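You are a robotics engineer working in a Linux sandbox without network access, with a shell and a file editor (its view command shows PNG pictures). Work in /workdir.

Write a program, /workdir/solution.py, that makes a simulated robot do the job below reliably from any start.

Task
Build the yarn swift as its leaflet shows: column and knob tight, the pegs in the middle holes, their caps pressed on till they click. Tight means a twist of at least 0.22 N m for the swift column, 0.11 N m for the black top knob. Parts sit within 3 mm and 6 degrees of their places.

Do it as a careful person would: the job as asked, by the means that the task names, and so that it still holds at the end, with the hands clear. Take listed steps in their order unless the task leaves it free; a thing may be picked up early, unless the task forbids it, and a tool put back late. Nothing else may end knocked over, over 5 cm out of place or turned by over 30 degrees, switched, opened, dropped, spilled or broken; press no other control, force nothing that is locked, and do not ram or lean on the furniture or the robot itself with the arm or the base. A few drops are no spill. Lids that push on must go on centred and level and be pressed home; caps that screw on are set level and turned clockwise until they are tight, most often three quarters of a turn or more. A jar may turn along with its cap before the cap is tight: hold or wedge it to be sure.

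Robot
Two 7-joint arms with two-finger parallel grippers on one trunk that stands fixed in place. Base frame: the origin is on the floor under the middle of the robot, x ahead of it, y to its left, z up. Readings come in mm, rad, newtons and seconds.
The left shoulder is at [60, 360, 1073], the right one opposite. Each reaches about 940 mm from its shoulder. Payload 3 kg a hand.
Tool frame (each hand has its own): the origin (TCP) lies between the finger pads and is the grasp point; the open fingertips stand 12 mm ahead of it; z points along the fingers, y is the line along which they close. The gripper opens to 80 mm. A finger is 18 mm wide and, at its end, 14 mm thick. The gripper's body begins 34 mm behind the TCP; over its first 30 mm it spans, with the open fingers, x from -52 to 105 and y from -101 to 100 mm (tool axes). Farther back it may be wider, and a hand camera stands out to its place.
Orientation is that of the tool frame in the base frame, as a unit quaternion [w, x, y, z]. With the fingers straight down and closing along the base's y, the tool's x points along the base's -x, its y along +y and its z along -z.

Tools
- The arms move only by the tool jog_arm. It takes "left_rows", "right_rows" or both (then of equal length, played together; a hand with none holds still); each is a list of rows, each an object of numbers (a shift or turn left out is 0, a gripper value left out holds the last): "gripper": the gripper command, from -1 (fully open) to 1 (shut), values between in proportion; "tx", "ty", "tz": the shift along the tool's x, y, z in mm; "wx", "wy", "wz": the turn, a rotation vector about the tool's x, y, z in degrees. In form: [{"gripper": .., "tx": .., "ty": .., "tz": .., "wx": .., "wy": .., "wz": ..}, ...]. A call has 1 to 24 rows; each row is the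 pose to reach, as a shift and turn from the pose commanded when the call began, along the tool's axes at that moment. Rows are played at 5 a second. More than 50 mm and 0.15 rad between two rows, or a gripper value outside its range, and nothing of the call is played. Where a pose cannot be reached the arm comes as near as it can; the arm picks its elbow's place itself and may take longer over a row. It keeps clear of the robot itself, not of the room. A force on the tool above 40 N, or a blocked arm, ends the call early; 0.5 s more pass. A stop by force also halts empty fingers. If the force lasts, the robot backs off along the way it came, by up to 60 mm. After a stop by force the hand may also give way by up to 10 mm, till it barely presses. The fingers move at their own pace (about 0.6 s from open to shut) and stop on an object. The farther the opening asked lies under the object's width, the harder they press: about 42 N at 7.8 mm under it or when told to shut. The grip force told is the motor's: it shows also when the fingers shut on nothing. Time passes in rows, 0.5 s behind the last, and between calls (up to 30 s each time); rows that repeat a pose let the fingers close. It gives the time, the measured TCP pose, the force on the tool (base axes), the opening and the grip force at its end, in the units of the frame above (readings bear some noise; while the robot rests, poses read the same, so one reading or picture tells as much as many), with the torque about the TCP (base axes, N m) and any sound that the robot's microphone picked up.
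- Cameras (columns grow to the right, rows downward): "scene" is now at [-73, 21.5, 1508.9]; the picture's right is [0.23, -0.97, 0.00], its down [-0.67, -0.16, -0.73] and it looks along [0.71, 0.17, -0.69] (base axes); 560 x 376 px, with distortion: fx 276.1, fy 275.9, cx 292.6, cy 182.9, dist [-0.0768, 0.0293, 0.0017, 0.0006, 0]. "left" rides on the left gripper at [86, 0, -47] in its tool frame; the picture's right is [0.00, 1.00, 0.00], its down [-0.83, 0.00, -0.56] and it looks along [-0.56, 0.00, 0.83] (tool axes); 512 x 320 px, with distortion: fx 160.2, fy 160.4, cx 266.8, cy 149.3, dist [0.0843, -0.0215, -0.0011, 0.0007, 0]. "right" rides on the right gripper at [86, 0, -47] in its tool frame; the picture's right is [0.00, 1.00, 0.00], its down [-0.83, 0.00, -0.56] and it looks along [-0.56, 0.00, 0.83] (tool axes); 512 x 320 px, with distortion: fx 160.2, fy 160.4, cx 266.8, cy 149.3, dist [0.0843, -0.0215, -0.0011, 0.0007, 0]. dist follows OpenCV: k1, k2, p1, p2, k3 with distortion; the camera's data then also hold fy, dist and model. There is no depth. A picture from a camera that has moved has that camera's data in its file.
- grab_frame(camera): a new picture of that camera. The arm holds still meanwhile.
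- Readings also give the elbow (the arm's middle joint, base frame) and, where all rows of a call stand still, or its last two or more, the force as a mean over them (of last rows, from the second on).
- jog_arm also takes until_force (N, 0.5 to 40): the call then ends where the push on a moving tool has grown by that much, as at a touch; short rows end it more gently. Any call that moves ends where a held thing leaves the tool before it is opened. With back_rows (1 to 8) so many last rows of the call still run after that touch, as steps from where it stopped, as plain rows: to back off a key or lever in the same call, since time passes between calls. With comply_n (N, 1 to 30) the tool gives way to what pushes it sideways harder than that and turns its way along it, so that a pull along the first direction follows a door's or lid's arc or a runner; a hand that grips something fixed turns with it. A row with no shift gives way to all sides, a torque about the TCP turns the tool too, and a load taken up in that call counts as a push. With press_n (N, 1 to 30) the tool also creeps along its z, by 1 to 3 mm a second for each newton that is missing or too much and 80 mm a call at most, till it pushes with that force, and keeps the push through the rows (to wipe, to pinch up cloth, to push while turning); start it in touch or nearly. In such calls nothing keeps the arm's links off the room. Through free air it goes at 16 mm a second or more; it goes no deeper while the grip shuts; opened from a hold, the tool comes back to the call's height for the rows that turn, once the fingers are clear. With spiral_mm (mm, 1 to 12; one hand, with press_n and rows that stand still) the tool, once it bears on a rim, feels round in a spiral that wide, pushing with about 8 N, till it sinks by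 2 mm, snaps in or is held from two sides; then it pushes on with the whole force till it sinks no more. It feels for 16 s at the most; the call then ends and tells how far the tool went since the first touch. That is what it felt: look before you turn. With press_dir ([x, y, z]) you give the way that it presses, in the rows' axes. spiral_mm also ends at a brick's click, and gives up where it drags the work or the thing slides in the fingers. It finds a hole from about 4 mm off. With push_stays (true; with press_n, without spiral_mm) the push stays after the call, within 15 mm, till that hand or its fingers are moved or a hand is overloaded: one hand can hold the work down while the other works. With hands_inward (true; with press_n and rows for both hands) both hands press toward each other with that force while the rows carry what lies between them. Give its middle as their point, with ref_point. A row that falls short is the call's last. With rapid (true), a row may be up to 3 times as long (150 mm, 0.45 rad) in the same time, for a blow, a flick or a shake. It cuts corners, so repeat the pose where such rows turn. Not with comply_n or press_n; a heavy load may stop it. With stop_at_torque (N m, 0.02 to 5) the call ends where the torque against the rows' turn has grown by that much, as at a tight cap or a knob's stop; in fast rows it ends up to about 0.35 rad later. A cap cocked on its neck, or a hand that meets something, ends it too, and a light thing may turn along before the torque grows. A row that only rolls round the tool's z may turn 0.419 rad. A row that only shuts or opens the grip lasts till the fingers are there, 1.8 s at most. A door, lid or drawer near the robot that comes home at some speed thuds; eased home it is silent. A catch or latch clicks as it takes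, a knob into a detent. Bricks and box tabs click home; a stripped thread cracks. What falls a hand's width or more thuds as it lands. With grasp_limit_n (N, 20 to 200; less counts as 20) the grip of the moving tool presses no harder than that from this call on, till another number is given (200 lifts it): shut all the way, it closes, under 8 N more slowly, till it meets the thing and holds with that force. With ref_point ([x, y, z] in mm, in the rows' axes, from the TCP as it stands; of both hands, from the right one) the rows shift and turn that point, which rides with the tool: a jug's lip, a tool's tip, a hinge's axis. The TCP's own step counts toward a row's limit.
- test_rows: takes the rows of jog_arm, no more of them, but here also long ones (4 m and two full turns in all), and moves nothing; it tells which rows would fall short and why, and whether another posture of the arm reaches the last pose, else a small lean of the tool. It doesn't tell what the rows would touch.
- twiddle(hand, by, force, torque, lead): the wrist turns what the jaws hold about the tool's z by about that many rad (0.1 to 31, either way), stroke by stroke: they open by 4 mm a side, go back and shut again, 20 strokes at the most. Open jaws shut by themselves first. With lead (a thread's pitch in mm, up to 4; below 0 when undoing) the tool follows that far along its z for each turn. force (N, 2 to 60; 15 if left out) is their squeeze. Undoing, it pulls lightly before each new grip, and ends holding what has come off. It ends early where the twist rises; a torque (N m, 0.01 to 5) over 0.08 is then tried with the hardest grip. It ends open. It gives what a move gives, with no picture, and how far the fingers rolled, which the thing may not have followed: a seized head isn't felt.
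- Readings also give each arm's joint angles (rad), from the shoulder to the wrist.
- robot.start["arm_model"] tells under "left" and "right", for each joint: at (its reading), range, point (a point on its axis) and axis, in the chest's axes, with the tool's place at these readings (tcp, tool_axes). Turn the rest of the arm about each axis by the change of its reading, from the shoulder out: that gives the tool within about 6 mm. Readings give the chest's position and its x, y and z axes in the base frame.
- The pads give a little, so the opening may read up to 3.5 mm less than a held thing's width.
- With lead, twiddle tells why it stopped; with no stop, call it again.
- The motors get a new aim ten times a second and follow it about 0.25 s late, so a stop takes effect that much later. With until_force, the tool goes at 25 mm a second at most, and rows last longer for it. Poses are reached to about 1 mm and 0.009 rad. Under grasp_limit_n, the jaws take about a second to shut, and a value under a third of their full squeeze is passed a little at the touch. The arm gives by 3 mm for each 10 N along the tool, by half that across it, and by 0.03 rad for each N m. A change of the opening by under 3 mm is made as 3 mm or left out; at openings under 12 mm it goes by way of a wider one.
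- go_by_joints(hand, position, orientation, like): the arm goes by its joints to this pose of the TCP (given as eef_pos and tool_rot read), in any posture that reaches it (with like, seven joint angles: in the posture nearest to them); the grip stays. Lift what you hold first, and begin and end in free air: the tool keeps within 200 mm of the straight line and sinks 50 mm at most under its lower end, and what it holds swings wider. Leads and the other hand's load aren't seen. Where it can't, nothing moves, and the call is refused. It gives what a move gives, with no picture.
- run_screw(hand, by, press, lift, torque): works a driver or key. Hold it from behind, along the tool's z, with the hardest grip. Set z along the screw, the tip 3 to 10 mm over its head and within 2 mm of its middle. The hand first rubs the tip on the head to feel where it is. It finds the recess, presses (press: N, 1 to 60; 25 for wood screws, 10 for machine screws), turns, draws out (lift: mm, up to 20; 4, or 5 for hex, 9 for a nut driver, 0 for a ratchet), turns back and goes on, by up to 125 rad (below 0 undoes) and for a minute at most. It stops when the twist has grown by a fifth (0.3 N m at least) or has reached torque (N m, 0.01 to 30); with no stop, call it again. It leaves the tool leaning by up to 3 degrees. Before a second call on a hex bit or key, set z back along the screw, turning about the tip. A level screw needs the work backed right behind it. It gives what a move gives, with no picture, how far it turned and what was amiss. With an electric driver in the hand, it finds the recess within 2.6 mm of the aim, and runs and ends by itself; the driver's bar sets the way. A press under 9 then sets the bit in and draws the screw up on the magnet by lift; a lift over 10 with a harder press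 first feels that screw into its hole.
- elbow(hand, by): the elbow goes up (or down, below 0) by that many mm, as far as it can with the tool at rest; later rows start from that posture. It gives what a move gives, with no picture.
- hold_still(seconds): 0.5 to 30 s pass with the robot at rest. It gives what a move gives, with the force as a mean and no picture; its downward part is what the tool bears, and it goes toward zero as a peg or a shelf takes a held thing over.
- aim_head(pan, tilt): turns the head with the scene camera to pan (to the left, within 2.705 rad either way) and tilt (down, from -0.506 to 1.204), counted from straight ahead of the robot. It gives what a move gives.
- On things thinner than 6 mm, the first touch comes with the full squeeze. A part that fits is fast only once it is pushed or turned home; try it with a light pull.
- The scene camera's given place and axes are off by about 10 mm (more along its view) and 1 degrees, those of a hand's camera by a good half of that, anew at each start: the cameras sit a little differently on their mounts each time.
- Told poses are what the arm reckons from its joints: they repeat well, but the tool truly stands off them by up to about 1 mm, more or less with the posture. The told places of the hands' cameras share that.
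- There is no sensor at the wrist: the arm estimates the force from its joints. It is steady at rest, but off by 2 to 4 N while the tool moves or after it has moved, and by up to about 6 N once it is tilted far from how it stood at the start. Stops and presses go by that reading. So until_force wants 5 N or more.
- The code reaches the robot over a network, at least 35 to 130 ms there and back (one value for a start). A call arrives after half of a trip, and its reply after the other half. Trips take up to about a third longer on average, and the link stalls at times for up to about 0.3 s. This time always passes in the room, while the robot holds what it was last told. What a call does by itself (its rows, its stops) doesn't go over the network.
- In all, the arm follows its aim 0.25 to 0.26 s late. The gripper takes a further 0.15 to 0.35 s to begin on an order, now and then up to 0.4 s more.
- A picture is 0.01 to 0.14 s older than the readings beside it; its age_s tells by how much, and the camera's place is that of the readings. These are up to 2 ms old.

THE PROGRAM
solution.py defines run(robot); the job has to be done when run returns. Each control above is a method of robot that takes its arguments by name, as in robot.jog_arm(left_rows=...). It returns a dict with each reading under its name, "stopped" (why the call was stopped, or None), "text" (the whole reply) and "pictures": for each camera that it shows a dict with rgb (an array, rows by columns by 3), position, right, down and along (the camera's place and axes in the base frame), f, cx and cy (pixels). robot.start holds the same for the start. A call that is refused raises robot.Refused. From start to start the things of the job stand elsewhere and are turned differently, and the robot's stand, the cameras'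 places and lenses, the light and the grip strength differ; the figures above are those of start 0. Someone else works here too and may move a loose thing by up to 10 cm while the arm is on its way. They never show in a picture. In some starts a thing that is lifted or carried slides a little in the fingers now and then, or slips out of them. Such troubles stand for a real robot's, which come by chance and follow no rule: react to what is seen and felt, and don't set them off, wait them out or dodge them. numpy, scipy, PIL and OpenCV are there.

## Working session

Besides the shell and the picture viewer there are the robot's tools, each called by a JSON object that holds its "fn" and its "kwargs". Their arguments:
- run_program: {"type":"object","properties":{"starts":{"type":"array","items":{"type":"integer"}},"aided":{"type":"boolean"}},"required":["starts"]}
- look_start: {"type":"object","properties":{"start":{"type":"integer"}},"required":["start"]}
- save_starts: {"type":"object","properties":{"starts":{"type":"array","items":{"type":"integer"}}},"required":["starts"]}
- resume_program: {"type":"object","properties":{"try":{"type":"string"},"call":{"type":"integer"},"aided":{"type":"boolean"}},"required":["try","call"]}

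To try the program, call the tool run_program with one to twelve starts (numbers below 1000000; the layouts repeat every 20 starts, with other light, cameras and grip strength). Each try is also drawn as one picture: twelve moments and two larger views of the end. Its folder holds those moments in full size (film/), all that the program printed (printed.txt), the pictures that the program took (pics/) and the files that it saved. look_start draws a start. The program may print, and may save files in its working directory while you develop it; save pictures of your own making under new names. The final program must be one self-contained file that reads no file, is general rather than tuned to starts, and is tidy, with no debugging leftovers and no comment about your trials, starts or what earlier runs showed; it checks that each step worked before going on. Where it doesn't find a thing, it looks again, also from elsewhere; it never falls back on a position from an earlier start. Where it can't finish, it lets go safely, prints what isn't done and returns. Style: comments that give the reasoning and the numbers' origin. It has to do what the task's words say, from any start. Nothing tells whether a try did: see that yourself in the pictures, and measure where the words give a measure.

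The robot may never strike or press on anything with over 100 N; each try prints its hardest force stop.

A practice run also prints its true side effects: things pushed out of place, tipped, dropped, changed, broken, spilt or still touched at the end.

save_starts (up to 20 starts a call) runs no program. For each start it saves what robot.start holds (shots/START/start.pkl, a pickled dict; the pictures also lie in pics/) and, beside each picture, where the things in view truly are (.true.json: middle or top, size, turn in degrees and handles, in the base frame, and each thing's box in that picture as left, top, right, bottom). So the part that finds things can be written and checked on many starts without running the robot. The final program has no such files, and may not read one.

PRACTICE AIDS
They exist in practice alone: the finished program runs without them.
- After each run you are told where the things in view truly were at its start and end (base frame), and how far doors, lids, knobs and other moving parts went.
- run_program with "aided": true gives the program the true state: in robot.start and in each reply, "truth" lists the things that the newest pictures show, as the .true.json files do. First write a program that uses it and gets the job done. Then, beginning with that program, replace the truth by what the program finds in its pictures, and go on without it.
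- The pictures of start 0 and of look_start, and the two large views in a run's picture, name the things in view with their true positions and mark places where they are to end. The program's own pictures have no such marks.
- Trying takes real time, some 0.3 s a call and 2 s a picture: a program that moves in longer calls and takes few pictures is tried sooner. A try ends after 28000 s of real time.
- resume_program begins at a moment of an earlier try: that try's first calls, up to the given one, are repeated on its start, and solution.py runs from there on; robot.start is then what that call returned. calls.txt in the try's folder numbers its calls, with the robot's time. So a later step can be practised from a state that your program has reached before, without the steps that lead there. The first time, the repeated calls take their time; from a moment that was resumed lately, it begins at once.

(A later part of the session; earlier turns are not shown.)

```bash
cd /workdir; cat src/n_run.py; cat dev/drive.py; cat dev/stub_nat.py; cat dev/stub_x.py
```

```text
# ---------------------------------------------------------------------------- the whole job

MOST_STEPS, MOST_TROUBLES = 120, 14    # a job that goes smoothly takes about 30 steps


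class Builder(Fitter):
    """Decides on each next step, and takes stock anew after any trouble."""

    def __init__(self, robot):
        super().__init__(robot)
        self.move = None         # the one under way
        self.unsure = False      # whether things may no longer be where they are thought to be
        self.stuck = False       # whether the last plan found no move
        self.straightened = []   # pegs, once for each time
        self.done = False

    def prepare(self):
        self.survey()
        rack = [thing for thing in self.things if thing.kind is RACK]
        loose = [thing for thing in self.things if thing.kind is not RACK]
        self.swift = Swift(choose_site(self.bench, self.hands, rack, loose))

    def next_move(self):
        self.swift.settle()
        loose, seats = self.loose(), self.swift.empty_seats()
        if all(thing.kind is not seats[0].kind for thing in loose):
            raise Trouble(f"the {seats[0].kind.name} is nowhere to be seen")
        fixed = [thing for thing in self.things if thing not in loose]
        plan = Plan(self.bench, self.hands, fixed, loose, seats)
        # Often a fresh look is enough, so the swift is only moved if that didn't help.
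        move = plan.next_move() or (plan.lift() if self.stuck else None)
        self.stuck = move is None
        if self.stuck:
            for hand in self.hands:
                hand.mishaps.clear()
            raise Trouble(f"no hand can get the {seats[0].kind.name} to its seat")
        return move

    def make(self, move):
        self.move = move
        try:
            skills = {"mount": self.mount, "drag": self.drag, "lift": self.lift}
            skills.get(move.how, self.carry)(move)
        except Changed:
            pass
        except Trouble:
            move.hand.mishaps += [move.start, move.end]
            raise

    def straighten(self, pegs):
        """Puts one of these pegs down for setting straight, unless that was done thrice."""
        peg = min(pegs, key=self.straightened.count, default=None)
        if peg is not None and self.straightened.count(peg) < 3:
            self.straightened.append(peg)
            self.unfinished.append(peg)

    def inspect(self):
        """The last look, from all round and from high enough to show the caps."""
        swift = self.swift
        self.refit_swift(self.look_near(swift.foot.place, height=200), *swift.outermost())
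        pegs = [part for part in swift.parts if part.kind is PEG]
        self.straighten(swift.leaning or pegs * (abs(swift.askew()) > 4.5 * DEG))
        self.done = not self.unfinished

    def free_hand(self):
        """Puts back what the hand still holds, and lifts it clear of whatever has happened."""
        hand, move = self.busy, self.move
        if hand is None:
            return
        if hand.error(hand.aim) > 15:
            hand.aim = hand.pose.copy()
        if hand.keeps_load():
            hand.retreat(40)
            self.set_down(replace(move, target=move.thing, end=move.start, release=np.eye(4)), True)
        else:
            self.forgotten += [move.thing] if hand.load else []
            hand.load = None
            hand.grip(min(hand.opening + 10, 80))
        hand.retreat(max(TABLE_Z + 200 - hand.aim[2, 3], 0))

    def check_swift(self, views):
        swift, foot = self.swift, self.swift.foot
        swift.fit(views, self.scene())
        if Evidence(views, foot, self.scene()).denies() and len(swift.built()) > 1:
            starts = [swift.poses_if(foot, guess.pose @ turn) for turn in TURNS[:7:6]
                      for guess in guesses(views, self.bench, STUDDED_FOOT, 3)]
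            best_fit(views, [swift.parts], self.scene(), LYING_FLAT, [FROM_AFAR], [{}, *starts])
            swift.fit(views, self.scene())
        for part in swift.outermost():
            if Evidence(views, part, self.scene()).denies():
                self.forget(part)

    def lies_on(self, seat, thing):
        """Whether a thing that was found is on that seat; if so, it is noted there.  A cap on a
        leaning peg is up to 25 off."""
        kind, off = seat.kind, inv(seat.pose) @ thing.pose
        aside = math.hypot(*off[:2, 3])
        height = max(ENTRIES[kind][1], 0) + (7.5 if kind in (PEG, CAP) else 2.5)
        if aside > (25 if kind is CAP else 4) or not -5 < off[2, 3] < height or tilt_of(off) > 0.35:
            return False
        if kind is PALE_ARM:
            put(self.swift.poses_if(seat, seat.pose @ flat(0, 0, yaw_of(off), 0)))
        seat.present = True
        self.things.append(seat)
        self.straighten([self.swift.bearer[seat]] * (aside > 4))
        self.unfinished += [seat] * (seat not in self.unfinished)
        return True

    def seek(self, views, kind, least):
        """Searches for a part that may lie anyhow, and looks closely at the likeliest place."""
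        empty = self.swift.empty_seats()
        seats = [seat for seat in empty if seat.kind is kind is empty[0].kind is not STUDDED_FOOT]
        hints = [raised(seat.pose, height) for seat in seats for height in (0, *ENTRIES[kind])]
        hints += [thing.pose for thing in self.forgotten if thing.kind is kind]
        guess, _ = find_fallen(views, self.bench, kind, self.scene(), hints)
        if guess is None:
            return
        self.things.append(guess)    # the hand has to keep clear of it meanwhile
        try:
            views += self.look_near(guess.middle)
        finally:
            self.things.remove(guess)
        thing, evidence = find_fallen(views, self.bench, kind, self.scene(), hints + [guess.pose])
        if (thing is None or evidence.merit < least or evidence.seen < 12
                or any(self.lies_on(seat, thing) for seat in seats)):
            return
        if not thing.racked:
            tidy_pose(thing)
            nudge(nearest_views(views, thing), thing, self.scene())
        self.things.append(thing)

    def take_stock(self):
        """Looks the bench over, and searches for whatever isn't where it was."""
        views = [view for hand in self.busy_first() for view in self.overview(hand)]
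        if self.swift.built():
            self.check_swift(views)
        for thing in self.loose():
            evidence = self.fit_loose(nearest_views(views, thing), thing, [FROM_NEAR])
            if evidence.seen > 8 and evidence.score < 0.2:
                self.forget(thing)
        # A part's merit is mostly over 0.58, a look-alike's under 0.52; less has to do in the end.
        for least, more in zip((0.58, 0.55, 0.5, 0.45), self.more_views()):
            views += more
            for kind in self.missing(KIT):
                self.seek(views, kind, least)
            if not self.missing(KIT):
                break
        self.forgotten = []

    def step(self):
        if self.unsure or self.forgotten:
            self.free_hand()
            if self.swift:
                self.take_stock()
            self.unsure = False
        elif self.swift is None:
            self.prepare()
        elif self.unfinished:
            self.finish(self.unfinished[0])
        elif self.swift.empty_seats():
            self.make(self.next_move())
            self.straighten(self.swift.leaning)
        else:
            self.inspect()

    def build(self):
        troubles = 0
        for _ in range(MOST_STEPS):
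            try:
                self.step()
            except (Trouble, self.robot.Refused) as trouble:
                print(f"Trouble: {trouble}.")
                troubles, self.unsure = troubles + 1, True
            if self.done or troubles > MOST_TROUBLES:
                return

    def leave(self):
        """Takes the hands away, empty."""
        try:
            if not self.done:
                self.free_hand()
            self.park(self.busy and self.unseen_room())
        except (Trouble, self.robot.Refused) as trouble:
            print(f"The hand could not be taken all the way back: {trouble}.")

    def report(self):
        if self.swift is None:
            return "Not done: the swift wasn't begun."
        swift = self.swift
        faults = [f"the {part.kind.name} isn't on" for part in swift.empty_seats()]
        faults += [f"the {part.kind.name} isn't home" for part in self.unfinished]
        faults += ["a peg leans"] * len(swift.leaning)
        if self.done and not faults:
            return "The yarn swift is built."
        return "Not done: " + ("; ".join(faults) or "the last check") + "."


def run(robot):
    builder = Builder(robot)
    try:
        builder.build()
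    finally:
        builder.leave()
        print(builder.report())
# dev driver: runs the real Builder with logging, state dumps and truth comparisons
import resource,sys,os,time,pickle,traceback,io
sys.path.insert(0,'/workdir/dev')
from vt import *
import sol
from rec import Rec
from xlib import print
KINDS={k.name:k for k in [*KN.values(),RACK,LEAFLET,BENCH,UNSEEN]}
class P(pickle.Pickler):
    def persistent_id(s,o):
        if isinstance(o,Kind): return o.name
        if isinstance(o,Rec): return 'robot'
def dump(o,f): 
    with open(f,'wb') as h: P(h).dump(o)
def undump(f,r=None):
    class U(pickle.Unpickler):
        def persistent_load(s,i): return r if i=='robot' else KINDS[i]
    return U(open(f,'rb')).load()
def f1(v): return '['+' '.join('%.1f'%x for x in v)+']'
def truth_of(r,kind,place):
    T=[t for t in r.truth or [] if KN.get(t['name'].split()[0]) is kind]
    if not T: return None
    t=min(T,key=lambda t:math.dist(t['centre'][:2],place[:2]))
    return t
def cmp(r,th):
    t=truth_of(r,th.kind,th.place)
    if t is None: return th.kind.name[:5]+' -'
    c=apply(th.pose,(0,0,th.kind.size[2]/2))
    s='%s d%s'%(th.kind.name[:5],f1([c[0]-t['centre'][0],c[1]-t['centre'][1],th.place[2]-t['foot_top_z'][0]]))
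    if th.kind.is_bar: s+=' y%.1f'%(wrap(yaw_of(th.pose)-t['yaw']*DEG,math.pi)/DEG)
    if t['tilt'] or tilt_of(th.pose)>DEG: s+=' t%.0f/%s'%(tilt_of(th.pose)/DEG,t['tilt'])
    return s
def show(B,m):
    f=lambda p:'%d,%d'%tuple((inv(B.frame)@p)[:2,3])
    return '%s %s %s t%d %s>%s'%(m.hand.name[0],m.how,m.thing.kind.name,round(180-tilt_of(m.start)/DEG),f(m.thing.pose),f(m.target.pose if m.target else m.end))
def wrapm(cls,name,before=None,after=None):
    f=getattr(cls,name)
    def g(s,*a,**k):
        if before: before(s,*a,**k)
        out=f(s,*a,**k)
        if after: after(s,out,*a,**k)
        return out
    setattr(cls,name,g)
VERB=set()
def tilted(r): return [(t['name'],t['centre'],t['tilt']) for t in r.all.values() if t['tilt']>3]
def instrument(r):
    sol.print=print
    for n in ('mount','carry','drag','lift'): wrapm(Builder,n,before=lambda s,m:print('#%d t=%.0f'%(r.n,r.last['time_s']),show(s.bench,m)))
    wrapm(Builder,'finish',before=lambda s,p:print('#%d t=%.0f finish'%(r.n,r.last['time_s']),p.kind.name))
    def sup(s,v,t):
        e=Evidence(v,t,s.scene()); return '%.2f*%.2f/%d'%(e.edges,e.colour,e.seen)
    wrapm(Builder,'refit',after=lambda s,o,v,t,*a:'fit' in VERB and print('   refit',cmp(r,t),sup(s,v,t)))
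    wrapm(Builder,'refit_swift',after=lambda s,o,v,*k:'fit' in VERB and print('   swift',' '.join(cmp(r,t)+' '+sup(s,v,t) for t in (k or s.swift.built()[:1]+s.swift.built()[1:][-2:])),'LEANING' if s.swift.leaning else ''))
    def lal(s,v,h,**k):
        t=v.load[0]; 'fit' in VERB and print('   load',cmp(r,t),'in hand',f1(h.load.pose[:3,3]),sup(s,[v],t))
    wrapm(Builder,'look_at_load',after=lal)
    def lu(s,c,h,seat,near):
        b=s.swift.bearer[seat]; v=Thing(h.load.kind,h.pose@h.load.pose)
        a,t=truth_of(r,v.kind,v.place),truth_of(r,(b if b.kind in(PEG,PALE_ARM,DARK_ARM,STUDDED_FOOT) and seat.kind is not DARK_ARM else s.swift.part(COLUMN)).kind,b.place)
        if a and t:
            goal=np.array(t['centre'][:2])
            if seat.kind is PEG:
                d=heading(t['yaw']*DEG)[:2]; goal=goal+115*d*np.sign(d@(seat.place[:2]-goal))
            e=np.r_[np.array(a['centre'][:2])+(c[:2,3]-h.pose[:2,3])-goal,0]
            print('   aim error (tool xy)',f1((e@c[:3,:3])[:2]),'tilts',a['tilt'],t['tilt'],'seat tilt %.1f'%(tilt_of(seat.pose)/DEG))
    wrapm(Builder,'line_up',after=lu)
    wrapm(Hand,'glide',after=lambda s,o,g,st,**k:'feel' in VERB and (s.load or s.opening<18 or s.lag()>1) and print('     glide z %.1f lag %.1f F%s op %.1f'%(s.pose[2,3]-745,s.lag(),f1(s.force),s.opening),(s.stopped or '')[:30]))
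    wrapm(Builder,'feel_in',before=lambda s,*a:setattr(s,'_n',r.n),after=lambda s,o,h,c,d,se:print('   feel_in',o,'searches',r.n-s._n-1-len(d)))
    wrapm(Hand,'mean_twist',after=lambda s,o,*a:print('     mean twist %.3f gf %.0f'%(o,r.last[s.name+'_grip_force'])))
    wrapm(Builder,'screw_home',after=lambda s,o,k:print('   screwed',cmp(r,k),cmp(r,s.swift.foot),'feet %.1f askew %.1f'%(yaw_of(inv(s.swift.site)@s.swift.foot.pose)/DEG,s.swift.askew()/DEG)))
    wrapm(Hand,'press',after=lambda s,o,*a:print('     pressed',o,f1(s.force),'z %.1f'%(s.pose[2,3]-745),s.stopped or ''))
    def snd(s,o,*a,**k):
        L=[l for l in r.last['text'].split('\n') if 'heard' in l or 'left the' in l or 'slid' in l or 'slip' in l]
        if L or (s.stopped and 'as much as' not in s.stopped): print('     !#%d'%r.n,(s.stopped or '')[:90],[l[:40] for l in L],'z %.0f op %.1f'%(s.pose[2,3]-745,s.opening))
    wrapm(Hand,'send',after=snd)
    wrapm(Builder,'prepare',after=lambda B,o:print('prepared cpu %.0f'%time.process_time(),len(B.things),'things; site',f1([*(inv(B.bench.frame)@B.swift.site)[:2,3],yaw_of(inv(B.bench.frame)@B.swift.site)/DEG])))
    def sk(B,o,v,kind,*a):
        t=B.things[-1]; print('   #%d seek'%r.n,kind.name,'->',len(B.things)>B._c and (cmp(r,t),f1(apply(inv(B.bench.frame),t.middle)),'fallen' if t.fallen else '',t in B.swift.parts,sup(B,nearest_views(v,t),t)))
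    wrapm(Builder,'seek',before=lambda B,*a:setattr(B,'_c',len(B.things)),after=sk)
    wrapm(Builder,'take_stock',after=lambda B,o:print('   #%d stock; missing'%r.n,[k.name for k in B.missing(KIT)],'| tilted:',tilted(r)))
    wrapm(Builder,'inspect',after=lambda B,o:print('   inspected askew %.1f'%(B.swift.askew()/DEG),[cmp(r,p) for p in B.swift.parts if p.kind is PEG]))
    step=Builder.step
    def st(B):
        dump((B,r.n),'state_%d.pkl'%r.n)
        try: step(B)
        except Exception as e:
            print('#%d TROUBLE'%r.n,repr(e)[:150],'@',[f.name for f in traceback.extract_tb(e.__traceback__) if f.name not in('g','st')][1:]); dump((B,r.n),'trouble_%d.pkl'%r.n)
            if not isinstance(e,Trouble): print(traceback.format_exc()[-900:])
            raise
    Builder.step=st
def dropper(r,drops,by_seat=False):
    """opens the fingers in the middle of a loaded move; drops = list of (kind name, nth take of that kind, fraction)"""
    takes={}
    def count(B,o,m):
        k=m.thing.kind; takes[k.name]=takes.get(k.name,0)+1
        if by_seat: takes[k.name]=(m.how=='mount')*(1+sum(p.kind is k for p in B.swift.built()))
    wrapm(Builder,'take',after=count)
    send=Hand.send
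    def s2(h,rows,**o):
        for d in drops:
            far=math.hypot(rows[-1].get('tx',0),rows[-1].get('ty',0))
            if h.load and h.load.kind.name==d[0] and takes.get(d[0])==d[1] and far>55 and len(rows)>3:
                drops.remove(d); k=int(d[2]*(len(rows)-3)); rows=[dict(x) for x in rows[:k+4]]; rows[k]['gripper']=1-(h.load.kind.grip_width+8)/40
                send(h,rows,**o); print('   DROP',d,'z %.0f'%(h.pose[2,3]-745)); h.stopped='dropped for the test'; return
        send(h,rows,**o)
    Hand.send=s2
def drive(robot,verb=(),drops=None,troubles=6,until=None):
    r=Rec(robot); VERB.update(verb); instrument(r); sol.MOST_TROUBLES=troubles
    if drops: dropper(r,drops,True)
    if until:
        step=Builder.step
        def st(B):
            step(B); B.done=B.done or until(B)
        Builder.step=st
    try: sol.run(r)
    except Exception: print('#%d'%r.n,traceback.format_exc()[-600:])
    print('END #%d t=%.0f cpu %.0f mem %d'%(r.n,r.last['time_s'],time.process_time(),resource.getrusage(0).ru_maxrss//1024))
def resume(robot,state,verb=()):
    r=Rec(robot); VERB.update(verb); instrument(r); B,r.n=undump(state,r)
    for h in B.hands:
        aim=h.aim; h.read(robot.start)
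        if h.error(aim)>15: h.aim=h.pose.copy()
    return r,B
def tru(r,h,*names):
    h.look()
    for t in r.truth:
        if any(n in t['name'] for n in names): print('    T',t['name'],t['centre'],t['yaw'],t['tilt'],t['foot_top_z'])
import sys
sys.path.insert(0,'/workdir/dev')
from drive import drive
def run(robot):
    drive(robot, verb=('fit','feel'), troubles=10)
import sys
sys.path.insert(0,'/workdir/dev')
from drive import *
def S(r,h,tag):
    h.look()
    P=[t for t in r.truth if t['name']=='skein peg']; me=min(P,key=lambda t:math.dist(t['centre'][:2],h.pose[:2,3]))
    C=min([t for t in r.truth if 'cap' in t['name']],key=lambda t:math.dist(t['centre'][:2],h.pose[:2,3]))
    A=[t for t in r.truth if 'arm' in t['name']]
    print(tag,me['centre'],'t',me['tilt'],'yaw',me['yaw'],'cap',C['centre'],C['tilt'],[t['tilt'] for t in P if t is not me],[(t['tilt'],t['centre'][:2]) for t in A],'op %.1f'%h.opening)
def run(robot):
    r=Rec(robot); h=Hand(r,'left'); v=int(os.getcwd().split('/')[-1][:3])%3
    if v==0:
        h.grip(26); S(r,h,'caged'); r.hold_still(seconds=0.5); S(r,h,'caged')
    if v==1: h.glide(shifted(h.aim,(0,-1.3,0)),2); S(r,h,'outward')
    if v==2: h.glide(shifted(h.aim,(0,0,-1.3)),2); S(r,h,'lower')
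    h.grip(38); S(r,h,'open'); r.hold_still(seconds=0.5); S(r,h,'open')
```

```bash
cd /workdir; cat src/i_plan.py
```

```text
# ---------------------------------------------------------------------------- planning

# The leaflet's steps, with each part's seats in the studded foot's frame.  The heights follow
# from the parts: feet 22, column 40, ring 6, arms 20; the knob stops on the spindle's shoulder.
SEATS = {STUDDED_FOOT: [flat(0, 0, 0, 0)], CROSS_FOOT: [flat(0, 0, math.pi / 2, 0)],
         COLUMN: [flat(0, 0, 0, 22)], RING: [flat(0, 0, 0, 62)], PALE_ARM: [flat(0, 0, 0, 68)],
         DARK_ARM: [flat(0, 0, math.pi / 2, 68)], WASHER: [flat(0, 0, 0, 88)],
         KNOB: [flat(0, 0, 0, 93)],
         PEG: [flat(*PEG_CIRCLE * heading(a)[:2], a, 76) for a in QUARTERS],
         CAP: [flat(*PEG_CIRCLE * heading(a)[:2], a, 148) for a in QUARTERS]}
ORDER = list(SEATS)
YAWS = np.arange(24) * 15 * DEG
TURNS = np.array([flat(0, 0, yaw, 0) for yaw in YAWS])
TILTS = (0, -8, -13, -18, -23, -30, -37, -43, 10, 18, 25, 31, 37, 43, 47, 51)    # degrees
DRAG_LEANS = ((0, 0), (-20, 0), (20, 0), (35, 0), (0, 12), (0, -12))    # tilt and roll in degrees
SPOTS = box_points(range(30, 360, 20), range(30, 650, 20), [0])
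WIDE = 44.0    # an opening that clears the column's and the knob's rims by 5 a side
LIFT = 40.0    # takes the swift's feet over any part that lies on the bench
TIP_LEAN = 22 * DEG    # leaves the palm's low end 20 over the bench


@functools.cache
def grips(kind):
    """Upright tool poses that hold a part fit for mounting, in the part's frame."""
    return TURNS[::12 if kind.is_bar else 1] @ tool_pose((0, 0, kind.grip_height), 0)


def leaning_grip(kind, tilt, stretch):
    """A grip on a round part by a hand that leans, to reach farther or to clear something.  The
    part stays 4.5 inside the pads' edges; with `stretch` it is as far out as that allows."""
    c, s = math.cos(tilt), abs(math.sin(tilt))
    height = max(kind.grip_height, 12 * c + 9 * s + 0.5)
    top = kind.band[1]
    # These count outward from the fingertip's lowest corner.
    middle, least = 9 * c - 12 * s, 4.5 * (1 - s)
    most = min(18 * c - 4.5, (top - 4 - (height - 12 * c - 9 * s)) * c / (s + 1e-6))
    out = max(least, most if stretch else min(middle, most))
    return tool_pose(((out - middle) * (1 if tilt > 0 else -1), 0, height), 0, tilt)


@functools.cache
def moving_grips(kind):
    """Ways to take a part just to move it: (how, tool poses in its frame, their costs)."""
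    if not kind.is_bar:
        styles = [(leaning_grip(kind, tilt * DEG, stretch), abs(tilt) + 25 * stretch)
                  for tilt in TILTS for stretch in (False, True)]
        turns = np.array([flat(0, 0, yaw, 0) for yaw in np.arange(0, 360, 3) * DEG])
        return [("carry", *zip(*[(turns @ grip, cost) for grip, cost in styles]))]
    # Where the hand has no room at a bar's middle, it takes it farther out or leaning, with the
    # fingertips 10 under its top.  The bar would swing in such a grip, so it is dragged.
    end, drags = kind.size[0] / 2 - 6, []
    places = [x for x in np.linspace(-end, end, 21) if abs(x) > 22]    # clear of the notch
    for x, (tilt, roll) in itertools.product(places, DRAG_LEANS):
        tips = tool_pose((x, 0, kind.size[2] - 10 + 9 * abs(math.sin(tilt * DEG))), 0, tilt * DEG)
        drags.append((tips @ pose(rotation=rot((roll * DEG, 0, 0))) @ pose((0, 0, -12)),
                      40 + abs(x) / 3 + abs(tilt) + 5 * abs(roll)))
    return [("carry", [TURNS[::12] @ tool_pose((0, 0, 13), 0)], [0]),
            ("drag", *zip(*[(TURNS[::12] @ grip, cost) for grip, cost in drags]))]


def rightings(kind, lean, inner):
    """The ways to turn a tumbled part that is held with the tool tilted by `inner` to its axis:
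    a name for the way, its cost and the lean that is left.  Close to the bench the hand tilts
    from -15 to 47 degrees, but to -47 with its camera beyond the edge.  Up to 37 degrees a part
    rights itself, unless it is a peg; one that is upside down is first laid on its side."""
    most = 80 if kind.size[2] > 50 else 47
    for goal, least in itertools.product((0, 90) if lean > 110 * DEG else (0,), (-15, -47)):
        last = np.clip(inner / DEG - math.copysign(goal, inner), least, most)
        left = last - inner / DEG
        if abs(left) - goal <= (8 if goal else 0 if kind is PEG else 37):
            yield ("carry", goal, last < -15), 3 * abs(left) - 2 * goal, left * DEG


@functools.cache
def tumbled_grips(kind, lean):
    """Ways to take a round part that lies on its side or upside down.  It is righted by a hand
    that is tilted one way to take it and the other way to let it go.  Where there is no room for
    that, it is first shifted as it lies."""
    low, high, rest = kind.band[0] + 4, kind.band[1] - 4, resting(kind, lean)
    ways = collections.defaultdict(list)
    for z, tilt, turn in itertools.product({high, low, min(max(kind.grip_height, low), high)},
                                           np.multiply(TILTS, DEG),
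                                           range(24) if lean == math.pi else (0, 12)):
        corner = np.array([-9 * np.sign(tilt), 0, 12])    # the fingertip's lowest one
        sunk = -apply(tool_pose((0, 0, 0), 0, tilt), corner)[2]
        share = max(1 - (apply(rest, z * UP)[2] - 1.5) / sunk, 0)
        inner = wrap(tilt + (lean if turn == 12 else -lean))
        grip = tool_pose(z * UP, YAWS[turn], inner) @ pose(-share * corner)
        cost = abs(tilt) / DEG + abs(z - kind.grip_height)
        ways["shift", "across"].append((grip[None], cost, rest))
        for name, extra, left in rightings(kind, lean, inner):
            release = resting(kind, left) @ flat(0, 0, -YAWS[turn], 0)
            tips = apply(release @ grip, finger_points(kind.grip_width))[:, 2].min()
            ways[name].append((grip[None], cost + extra, raised(release, max(1.5 - tips, 0))))
    for yaw, tilt in itertools.product(YAWS[6::12], TILTS if kind.size[2] < 50 else ()):
        grip = inv(rest) @ tool_pose(Thing(kind, rest).middle + 4 * UP, yaw, tilt * DEG)
        ways["shift", "by its ends"].append((grip[None], 30 + abs(tilt), rest))
    return [(name[0], *zip(*found)) for name, found in ways.items()]


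@functools.cache
def tipping_grips(kind, side):
    """Ways to right a bar that lies on one of its sides.  The palm is too wide for the hand to
    roll that far, so the bar is only set on its edge and then pushed over."""
    (_, width, height), rest = kind.size, resting(kind, side * math.pi / 2)
    tipped = pose((0, -side * width / 2, 0), rot((-side * TIP_LEAN, 0, 0)))
    release = tipped @ pose((0, -side * height / 2, 0)) @ rest
    # Beside the notch, with the fingertips 14 under its top: less, and it slips away under them.
    places = [end * x for x in range(30, 81, 10) for end in (1, -1)]
    styles = [inv(rest) @ TURNS[::12] @ tool_pose((x, 0, width - 2), 0) for x in places]
    return [("tip", styles, np.abs(places), [release] * len(places))]


def ways_to_move(thing):
    """As moving_grips, however a thing lies, and with its poses over the place where it goes."""
    kind, lean = thing.kind, tilt_of(thing.pose)
    if not kind.is_bar and lean > 45 * DEG:
        return tumbled_grips(kind, lean)
    if lean > 45 * DEG:
        return tipping_grips(kind, np.sign(thing.pose[2, 1])) * (lean < 135 * DEG)
    ways = moving_grips(kind)
    if kind.is_bar and thing.fallen:
        # Up to 80 off its middle, the pads still hold a bar against its own weight.
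        places = list(itertools.product(range(-80, 81, 10), (13, 19, 24), (0, -15, 15, 30)))
        ways = [("carry", [TURNS[::12] @ tool_pose((x, 0, z), 0, t * DEG) for x, z, t in places],
                 np.abs(places).sum(1))]
    return [(*way, [np.eye(4)] * len(way[1])) for way in ways]


def on_bench(bench, poses, points):
    spread = (inv(bench.frame) @ poses)[:, :2] @ np.insert(points, 3, 1, axis=1).T
    return (spread.min((1, 2)) > 0) & (spread[:, 1].max(1) < TABLE_WIDTH)


def opening_for(kind, bench):
    return kind.grip_width + 8 + 3 * bench.margin


@dataclass
class Move:
    hand: Hand
    thing: Thing
    target: Thing        # the same part where it is to go
    opening: float
    start: np.ndarray    # the tool's pose at either end
    end: np.ndarray
    how: str             # "mount", "carry", "shift", "tip", "drag" or, for the swift, "lift"
    release: np.ndarray = field(default_factory=lambda: np.eye(4))    # the part over its target

    def way(self):
        """Poses of the part and of the tool wherever the move has them down at the bench."""
        start, end = self.thing.pose, self.target.pose
        if self.how != "drag":
            return np.array([level_frame(self.target, 0)]), np.array([self.start, self.end])
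        turn = wrap(yaw_of(end) - yaw_of(start))
        way = np.array([shifted(swung(start, start[:3, 3], f * turn), f * (end - start)[:3, 3])
                        for f in np.linspace(0, 1, 18)])
        return way, way @ inv(start) @ self.start


class Plan:
    """Decides what to do next.  The bench is crowded and partly beyond an upright hand's reach,
    so it looks ahead to each part's turn; a part that couldn't be mounted from where it lies
    is first moved to where it can."""

    def __init__(self, bench, hands, fixed, loose, seats):
        self.bench, self.hands = bench, hands
        self.fixed, self.loose, self.seats = fixed, loose, seats
        self.known = {}    # mounting moves, by what stands on the bench

    def after(self, move):
        plan = copy.copy(self)
        plan.loose = [thing for thing in self.loose if thing is not move.thing]
        if move.how == "mount":
            plan.fixed = self.fixed + [move.target]
            plan.seats = [seat for seat in self.seats if seat is not move.target]
        else:
            plan.loose.append(move.target)
        return plan

    def things_at(self, kind):
        """What else stands there at a kind's turn; of pegs and caps, any may be the last."""
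        step, many = ORDER.index(kind), len(SEATS[kind]) > 1
        return (self.fixed + [seat for seat in self.seats if ORDER.index(seat.kind) < step + many]
                + [thing for thing in self.loose if ORDER.index(thing.kind) > step - many])

    def placings(self, seat, room):
        """For each hand that can work at a seat, the tool's pose there."""
        kind = seat.kind
        if kind.is_bar:
            wings = ground(kind, 6, 1)
            if room.riding(seat.pose[None], wings[np.abs(wings[:, 0]) > 34], 1)[0] < 0:
                return {}
        poses = raised(seat.pose, 14 if kind in (CROSS_FOOT, DARK_ARM) else 3) @ grips(kind)
        # The camera judges sideways offsets best, and along the arms the fingers can feel.
        askew = 4 * np.abs(TURNS[:, 1, 0]) if kind in (PEG, CAP) else 0.0
        ends = {hand: room.best(hand, poses, opening_for(kind, self.bench), askew)
                for hand in self.hands}
        return {hand: end for hand, end in ends.items() if end is not None}

    def in_the_way(self, kind, poses, margin):
        """Where a part would lie on the ground of feet that are laid before its turn."""
        feet = [seat for seat in self.seats if seat.kind in ORDER[:min(2, ORDER.index(kind))]]
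        return Room(self.bench, feet).riding(poses, ground(kind, margin, 1), 1) < 0

    def mounts(self, kind, things):
        """Moves that mount as many parts of a kind as possible, each on a seat of its own."""
        room, opening = Room(self.bench, self.things_at(kind)), opening_for(kind, self.bench)
        seats = [(seat, self.placings(seat, room)) for seat in self.seats if seat.kind is kind]
        covered = self.in_the_way(kind, np.array([thing.pose for thing in things]), 5)
        options = []
        for thing, is_covered in zip(things, covered):
            poses = level_frame(thing, kind.grip_height) @ grips(kind)
            starts = {hand: room.best(hand, poses, opening)
                      for hand in self.hands if not (is_covered or thing.fallen)}
            options.append([[Move(hand, thing, seat, opening, starts[hand], end, "mount")
                             for hand, end in ends.items() if starts.get(hand) is not None]
                            for seat, ends in seats])
        return max(([row[k][0] for row, k in zip(options, order) if row[k]]
                    for order in itertools.permutations(range(len(seats)), len(things))), key=len)

    def ready(self):
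        """The mounting moves that will be possible as things lie now."""
        moves = []
        for kind in ORDER:
            things = [thing for thing in self.loose if thing.kind is kind]
            key = frozenset([*self.things_at(kind), *things, len(things)])
            if things and key not in self.known:
                self.known[key] = self.mounts(kind, things)
            moves += self.known[key] if things else []
        return moves

    def waiting(self):
        ready = {move.thing for move in self.ready()}
        return sorted((thing for thing in self.loose if thing not in ready),
                      key=lambda thing: ORDER.index(thing.kind))

    def holds(self, thing, others):
        """The best ways for each hand to move a thing from among others, as (cost, move without
        its end), and the room that they fit in.  The margin is given up if need be."""
        ways = ways_to_move(thing)
        for bench in (self.bench, self.bench.tight):
            room, found = Room(bench, [other for other in others if other is not thing]), []
            opening = opening_for(thing.kind, bench)
            for hand, (how, styles, costs, releases) in itertools.product(self.hands, ways):
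                poses = (thing.pose @ np.array(styles)).reshape(-1, 4, 4)
                good = room.usable(hand, poses, opening, 2 * bench.margin).reshape(len(styles), -1)
                cost = np.array(costs)[:, None] + 5 * cramped(good, 5 * (not thing.kind.is_bar))
                cost = np.where(good, cost, np.inf).ravel()
                for k in np.argsort(cost)[:4 if how == "drag" or thing.fallen else 1]:
                    if cost[k] < np.inf:
                        found.append((cost[k], Move(hand, thing, None, opening, poses[k].copy(),
                                                    None, how, releases[k // good.shape[1]])))
            if found:
                break
        return found, room

    def spot_costs(self, thing, poses, room):
        """How bad each place is for a thing: far, cramped, in the way or useless at its turn."""
        kind = thing.kind
        cost = np.linalg.norm(poses[:, :3, 3] - thing.place, axis=1) / 4
        for margin, penalty in ((5, np.inf), (14, 60), (24, 30)):
            points, live = ground(kind, margin, 1), np.isfinite(cost)
            cost[live] += np.where((room.riding(poses[live], points, 1) < 0)
                                   | ~on_bench(self.bench, poses[live], points), penalty, 0)
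        live = np.isfinite(cost)
        later = Room(self.bench, [other for other in self.things_at(kind) if other is not thing])
        taken = [move.target for move in self.ready() if move.thing is not thing]
        seats = [seat for seat in self.seats if seat.kind is kind and seat not in taken]
        tools = (poses[live, None] @ grips(kind)).reshape(-1, 4, 4)
        ways = sum((later.clear(hand, tools, opening_for(kind, self.bench) + 4, 15.0)
                    for hand in {hand for seat in seats for hand in self.placings(seat, later)}),
                   np.zeros(len(tools))).reshape(-1, len(grips(kind))).mean(1)
        cost[live] += (np.where(ways > 0, 150 * np.maximum(0.3 - ways, 0), 500)
                       + 700 * self.in_the_way(kind, poses[live], 12))
        return cost

    def lying_costs(self, thing, poses, room):
        """The same for a tumbled part that is only shifted: it may roll a little, and has to be
        righted from there."""
        kind, lean = thing.kind, tilt_of(thing.pose)
        points, cost = ground(kind, kind.size[2] / 2 + 8, 1, 3), np.full(len(poses), np.inf)
        free = (room.riding(poses, points, 1) > 0) & on_bench(self.bench, poses, 1.5 * points)
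        takes = np.vstack([grip for how, styles, *_ in tumbled_grips(kind, lean)
                           for grip in styles if how == "carry"])
        takes = resting(kind, lean) @ takes[::math.ceil(len(takes) / 8)]
        tools = (poses[free, None] @ takes).reshape(-1, 4, 4)
        ways = sum(room.usable(hand, tools, opening_for(kind, self.bench) + 8, 20.0)
                   for hand in self.hands).reshape(-1, len(takes)).mean(1)
        cost[free] = np.where(ways > 0, 600 - 100 * ways, np.inf)
        return cost + np.linalg.norm(poses[:, :3, 3] - thing.place, axis=1) / 4

    def relays(self, thing, spacing):
        """Moves of a thing to free places that lie that far apart, the most promising first."""
        kind = thing.kind
        holds, room = self.holds(thing, self.fixed + self.loose)
        if not holds:
            return
        places = apply(self.bench.frame, SPOTS).repeat(len(YAWS), 0)
        turns = np.tile(wrap(YAWS), len(SPOTS))

        def on_the_way(chosen, share):
            poses = np.tile(np.eye(4), (len(places[chosen]), 1, 1))
            yaws = yaw_of(thing.pose) + share * turns[chosen]
            poses[:, :3, :3] = Rotation.from_rotvec(np.outer(yaws, UP)).as_matrix()
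            poses[:, :3, 3] = thing.place + share * (places[chosen] - thing.place)
            return poses

        poses = on_the_way(slice(None), 1.0)
        alike = poses.reshape(len(SPOTS), -1, 4, 4)[:, :12 if kind.is_bar else 1]
        upright = self.spot_costs(thing, alike.reshape(-1, 4, 4), room).reshape(len(SPOTS), -1)
        upright = np.tile(upright, len(YAWS) // upright.shape[1]).ravel()
        lying = functools.cache(lambda: self.lying_costs(thing, poses, room))
        costs, held = [], [move.release @ inv(thing.pose) @ move.start for _, move in holds]
        for (extra, move), grip in zip(holds, held):
            hand, dragged = move.hand, move.how == "drag"
            cost = lying() if move.how == "shift" else upright
            good = np.isfinite(cost) & (np.abs(turns) < (1.6 if dragged else 4))
            good[good] = room.usable(hand, poses[good] @ grip, move.opening, 10.0)
            for share in np.arange(0.06, 1, 0.06) if dragged else ():
                # At first the bar may still be touching something.
                way, points = on_the_way(good, share), ground(kind, -5 * (share < 0.2), 1)
                good[good] = (room.clear(hand, way @ grip, move.opening, 0.0)
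                              & (room.riding(way, points, 0) > 0))
            costs.append(np.where(good, cost + extra + (10 + 30 * dragged) * np.abs(turns), np.inf))
        costs = np.array(costs)
        while np.isfinite(costs.min()):
            k, place = np.unravel_index(costs.argmin(), costs.shape)
            move = replace(holds[k][1], end=poses[place] @ held[k])
            move.target = Thing(kind, poses[place].copy())
            if move.how == "shift":
                move.target.pose, move.release = poses[place] @ move.release, np.eye(4)
            yield move
            costs[:, np.linalg.norm(places - places[place], axis=1) < spacing] = np.inf

    def allows(self, move, thing):
        """Whether a move can be made with that thing standing by."""
        room, (way, tools) = Room(self.bench.tight, [thing]), move.way()
        return (room.clear(move.hand, tools, move.opening + 4, 0.0).all()
                and room.riding(way, ground(move.thing.kind, 4, 1), 0).min() > 0)

    def gain(self, *moves):
        """How many fewer parts wait after these moves."""
        return len(self.waiting()) - len(functools.reduce(Plan.after, moves, self).waiting())

    def remedy(self, thing):
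        """Moves of a thing, one or else two, after which fewer parts wait."""
        for move in itertools.islice(self.relays(thing, 50), 3):
            if self.gain(move) > 0:
                return [move]
        for move in itertools.islice(self.relays(thing, 80), 3):
            for second in itertools.islice(self.after(move).relays(move.target, 50), 1):
                if self.gain(move, second) > 0:
                    return [move, second]
        return []

    def without(self, things):
        plan = copy.copy(self)
        plan.loose = [thing for thing in self.loose if thing not in things]
        return plan

    def ways_for(self, thing):
        """The moves that make a thing ready: none if it is, None if there are none."""
        return [] if thing not in self.waiting() else self.remedy(thing) or None

    def make_room(self, thing):
        """A move of one of the parts that keep a thing waiting.  They are found by taking all
        others off in thought and putting back each one that still leaves a way."""
        blockers = sorted((t for t in self.loose if t is not thing and not t.racked),
                          key=lambda other: -apart(other.pose, thing.pose))
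        moves = self.without(blockers).ways_for(thing)
        if moves is None:
            return None
        for other in list(blockers):
            plan = self.without([t for t in blockers if t is not other])
            still = all(self.allows(move, other) for move in moves) and plan.serves(moves, thing)
            again = moves if still else plan.ways_for(thing)
            if again is not None:
                moves = again
                blockers.remove(other)
        for other in reversed(blockers):
            plan = self.without([t for t in blockers if t is not other])
            for move in itertools.islice(self.relays(other, 45), 25):
                if (all(self.allows(later, move.target) for later in moves)
                        and plan.gain(move, *moves) > 0 and self.gain(move) >= 0):
                    return move
        return None

    def serves(self, moves, thing):
        """Whether a thing is ready after these moves of it."""
        plan = functools.reduce(Plan.after, moves, self)
        return (moves[-1].target if moves else thing) not in plan.waiting()

    def next_move(self):
        waiting = self.waiting()
        mount = next((move for move in self.ready() if move.thing.kind is self.seats[0].kind), None)
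        hops = []
        for thing in waiting:
            moves = [] if thing.racked else self.remedy(thing)
            if len(moves) == 1 or moves and thing.fallen:
                return moves[0]
            hops.append(moves)
        # The others may go on waiting, as the bench empties, unless this step builds over them.
        for thing, moves in zip(waiting, hops):
            if mount is None or not self.holds(thing, self.fixed + [mount.target])[0]:
                move = moves[0] if moves else self.make_room(thing)
                if move:
                    return move
        rescues = (move for thing in waiting if thing.fallen for move in self.relays(thing, 50))
        return mount or next(rescues, None)

    def places_for(self, built):
        """Shifts by which the swift could be carried off, each with the plan after it."""
        bars = np.vstack([apply(bar.pose, ground(bar.kind, 8, 1))
                          for bar in built + self.seats if bar.kind.is_bar])
        feet, rack = bars[bars[:, 2] < TABLE_Z + 20], [t for t in self.fixed if t not in built]
        room = Room(self.bench, rack + self.loose)
        for shift in (apply(self.bench.frame, SPOTS) - feet.mean(0)) * (1, 1, 0):
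            way = np.array([pose(shift)] + [pose(f * shift + LIFT * UP) for f in spaced(1, 0.1)])
            if on_bench(self.bench, way[:1], feet)[0] and room.riding(way, bars, 1).min() > 0:
                fixed, seats = ([Thing(t.kind, way[0] @ t.pose, t.present) for t in things]
                                for things in (built, self.seats))
                yield shift, Plan(self.bench, self.hands, rack + fixed, self.loose, seats)

    def burden(self, centre):
        """How many parts wait, weighed by whether a hand can take them and has room to spare."""
        return sum(1 + 3 * (not self.holds(thing, self.fixed + self.loose)[0])
                   + max(1 - math.dist(thing.place, centre) / 260, 0) for thing in self.waiting())

    def lift(self):
        """A move of the whole swift, by its knob or its spindle, to a near place where the work
        can go on.  That frees a part that has dropped close to it."""
        built = [thing for thing in self.fixed if thing.kind is not RACK]
        handles = [thing for kind in (KNOB, COLUMN) for thing in built if thing.kind is kind]
        if not handles:
            return None
        # The fingertips stay just over the highest part that the spindle carries.
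        handle, flats = handles[0], (CROSS_FOOT, RING, PALE_ARM, WASHER)
        height = max(handle.kind.grip_height,
                     max(t.top for t in built if t.kind in flats) + 13 - handle.place[2])
        tools = handle.pose @ TURNS @ tool_pose((0, 0, height), 0)
        here = Room(self.bench, self.fixed + self.loose)
        rated = [(plan.burden(built[0].place + shift) + np.linalg.norm(shift) / 1000, shift, plan)
                 for shift, plan in self.places_for(built)]
        for _, shift, plan in sorted(rated, key=lambda item: item[0])[:8]:
            there = Room(self.bench, plan.fixed + plan.loose)
            for hand in self.hands if plan.next_move() else ():
                fits = tools[there.usable(hand, shifted(tools, shift), WIDE, 20.0)]
                start = here.best(hand, fits, WIDE) if len(fits) else None
                if start is not None:
                    return Move(hand, handle, None, WIDE, start, shifted(start, shift), "lift")
        return None

    def rehearse(self, most):
        """The moves to the end, if it takes no more than that many besides mounting."""
        plan, moves = self, []
        while plan.loose:
            move = plan.next_move()
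            if move is None or sum(m.how != "mount" for m in moves + [move]) > most:
                return None
            moves.append(move)
            plan = plan.after(move)
        return moves


def seats_at(site):
    return [Thing(kind, site @ seat, False) for kind in ORDER for seat in SEATS[kind]]


def choose_site(bench, hands, fixed, loose):
    """Where to build: the place from which the job can be rehearsed in the fewest moves."""
    foot = next(thing for thing in loose if thing.kind is STUDDED_FOOT)
    grid = itertools.product(range(105, 250, 15), range(200, 540, 20), YAWS[:12])
    sites = np.array([foot.pose] + [bench.frame @ flat(x, y, yaw, 0) for x, y, yaw in grid])
    pegs = [thing for thing in loose if thing.kind is PEG]
    room = Room(bench, fixed + pegs)
    feet = [apply(SEATS[kind][0], ground(kind, 8, 1)) for kind in (STUDDED_FOOT, CROSS_FOOT)]
    arms = np.vstack([apply(SEATS[kind][0], ground(kind, 10)) for kind in (PALE_ARM, DARK_ARM)])
    sites = sites[on_bench(bench, sites, np.vstack(feet))
                  & (room.riding(sites, np.vstack([*feet, arms]), 1) > 0)]

    def reach(hand, places):
        return hand.posture(np.array([tool_pose(m[:3, 3], 0) for m in places])).slack

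    # Each peg needs a hand that reaches both it and a hole.
    can = sum((reach(hand, [raised(peg.pose, 57) for peg in pegs]) > 4)[:, None, None]
              & np.array([reach(hand, sites @ raised(seat, 57)) > 8 for seat in SEATS[PEG]])
              for hand in hands)
    matched = np.any([can[range(4), order].all(0) for order in itertools.permutations(range(4))], 0)
    sites = sites[matched & (reach(hands[0], sites) > 30)]
    # A first, rough count of the parts that would be built over.
    cost = np.linalg.norm(sites[:, :3, 3] - foot.place, axis=1) / 1000
    for thing in loose:
        step = ORDER.index(thing.kind)
        if thing.kind not in (STUDDED_FOOT, PEG):
            over = np.vstack([*feet[:step], *[arms * (1, 1, 0) + UP] * (step > 5)])
            cost += (Room(bench, [thing]).riding(sites, over, 1) < 0) * (1 + thing.kind.is_bar)
    plans = []
    for site in sites[np.argsort(cost)]:
        if len(plans) < 30 and all(apart(site, other) > 35 or abs(yaw_of(inv(other) @ site)) > 0.4
                                   for other, _ in plans):
            plans.append((site, Plan(bench, hands, fixed, loose, seats_at(site))))
    if not plans:
        raise Trouble("there is no place to build within reach of the pegs")
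    plans.sort(key=lambda item: len(item[1].waiting()))
    best, most = None, 12
    for count, (site, plan) in enumerate(plans):
        if best is not None and (len(plan.waiting()) > most or count > 5):
            break
        moves = plan.rehearse(most)
        if moves:
            best, most = site, len(moves) - len(loose) - 1
    return plans[0][0] if best is None else best
```

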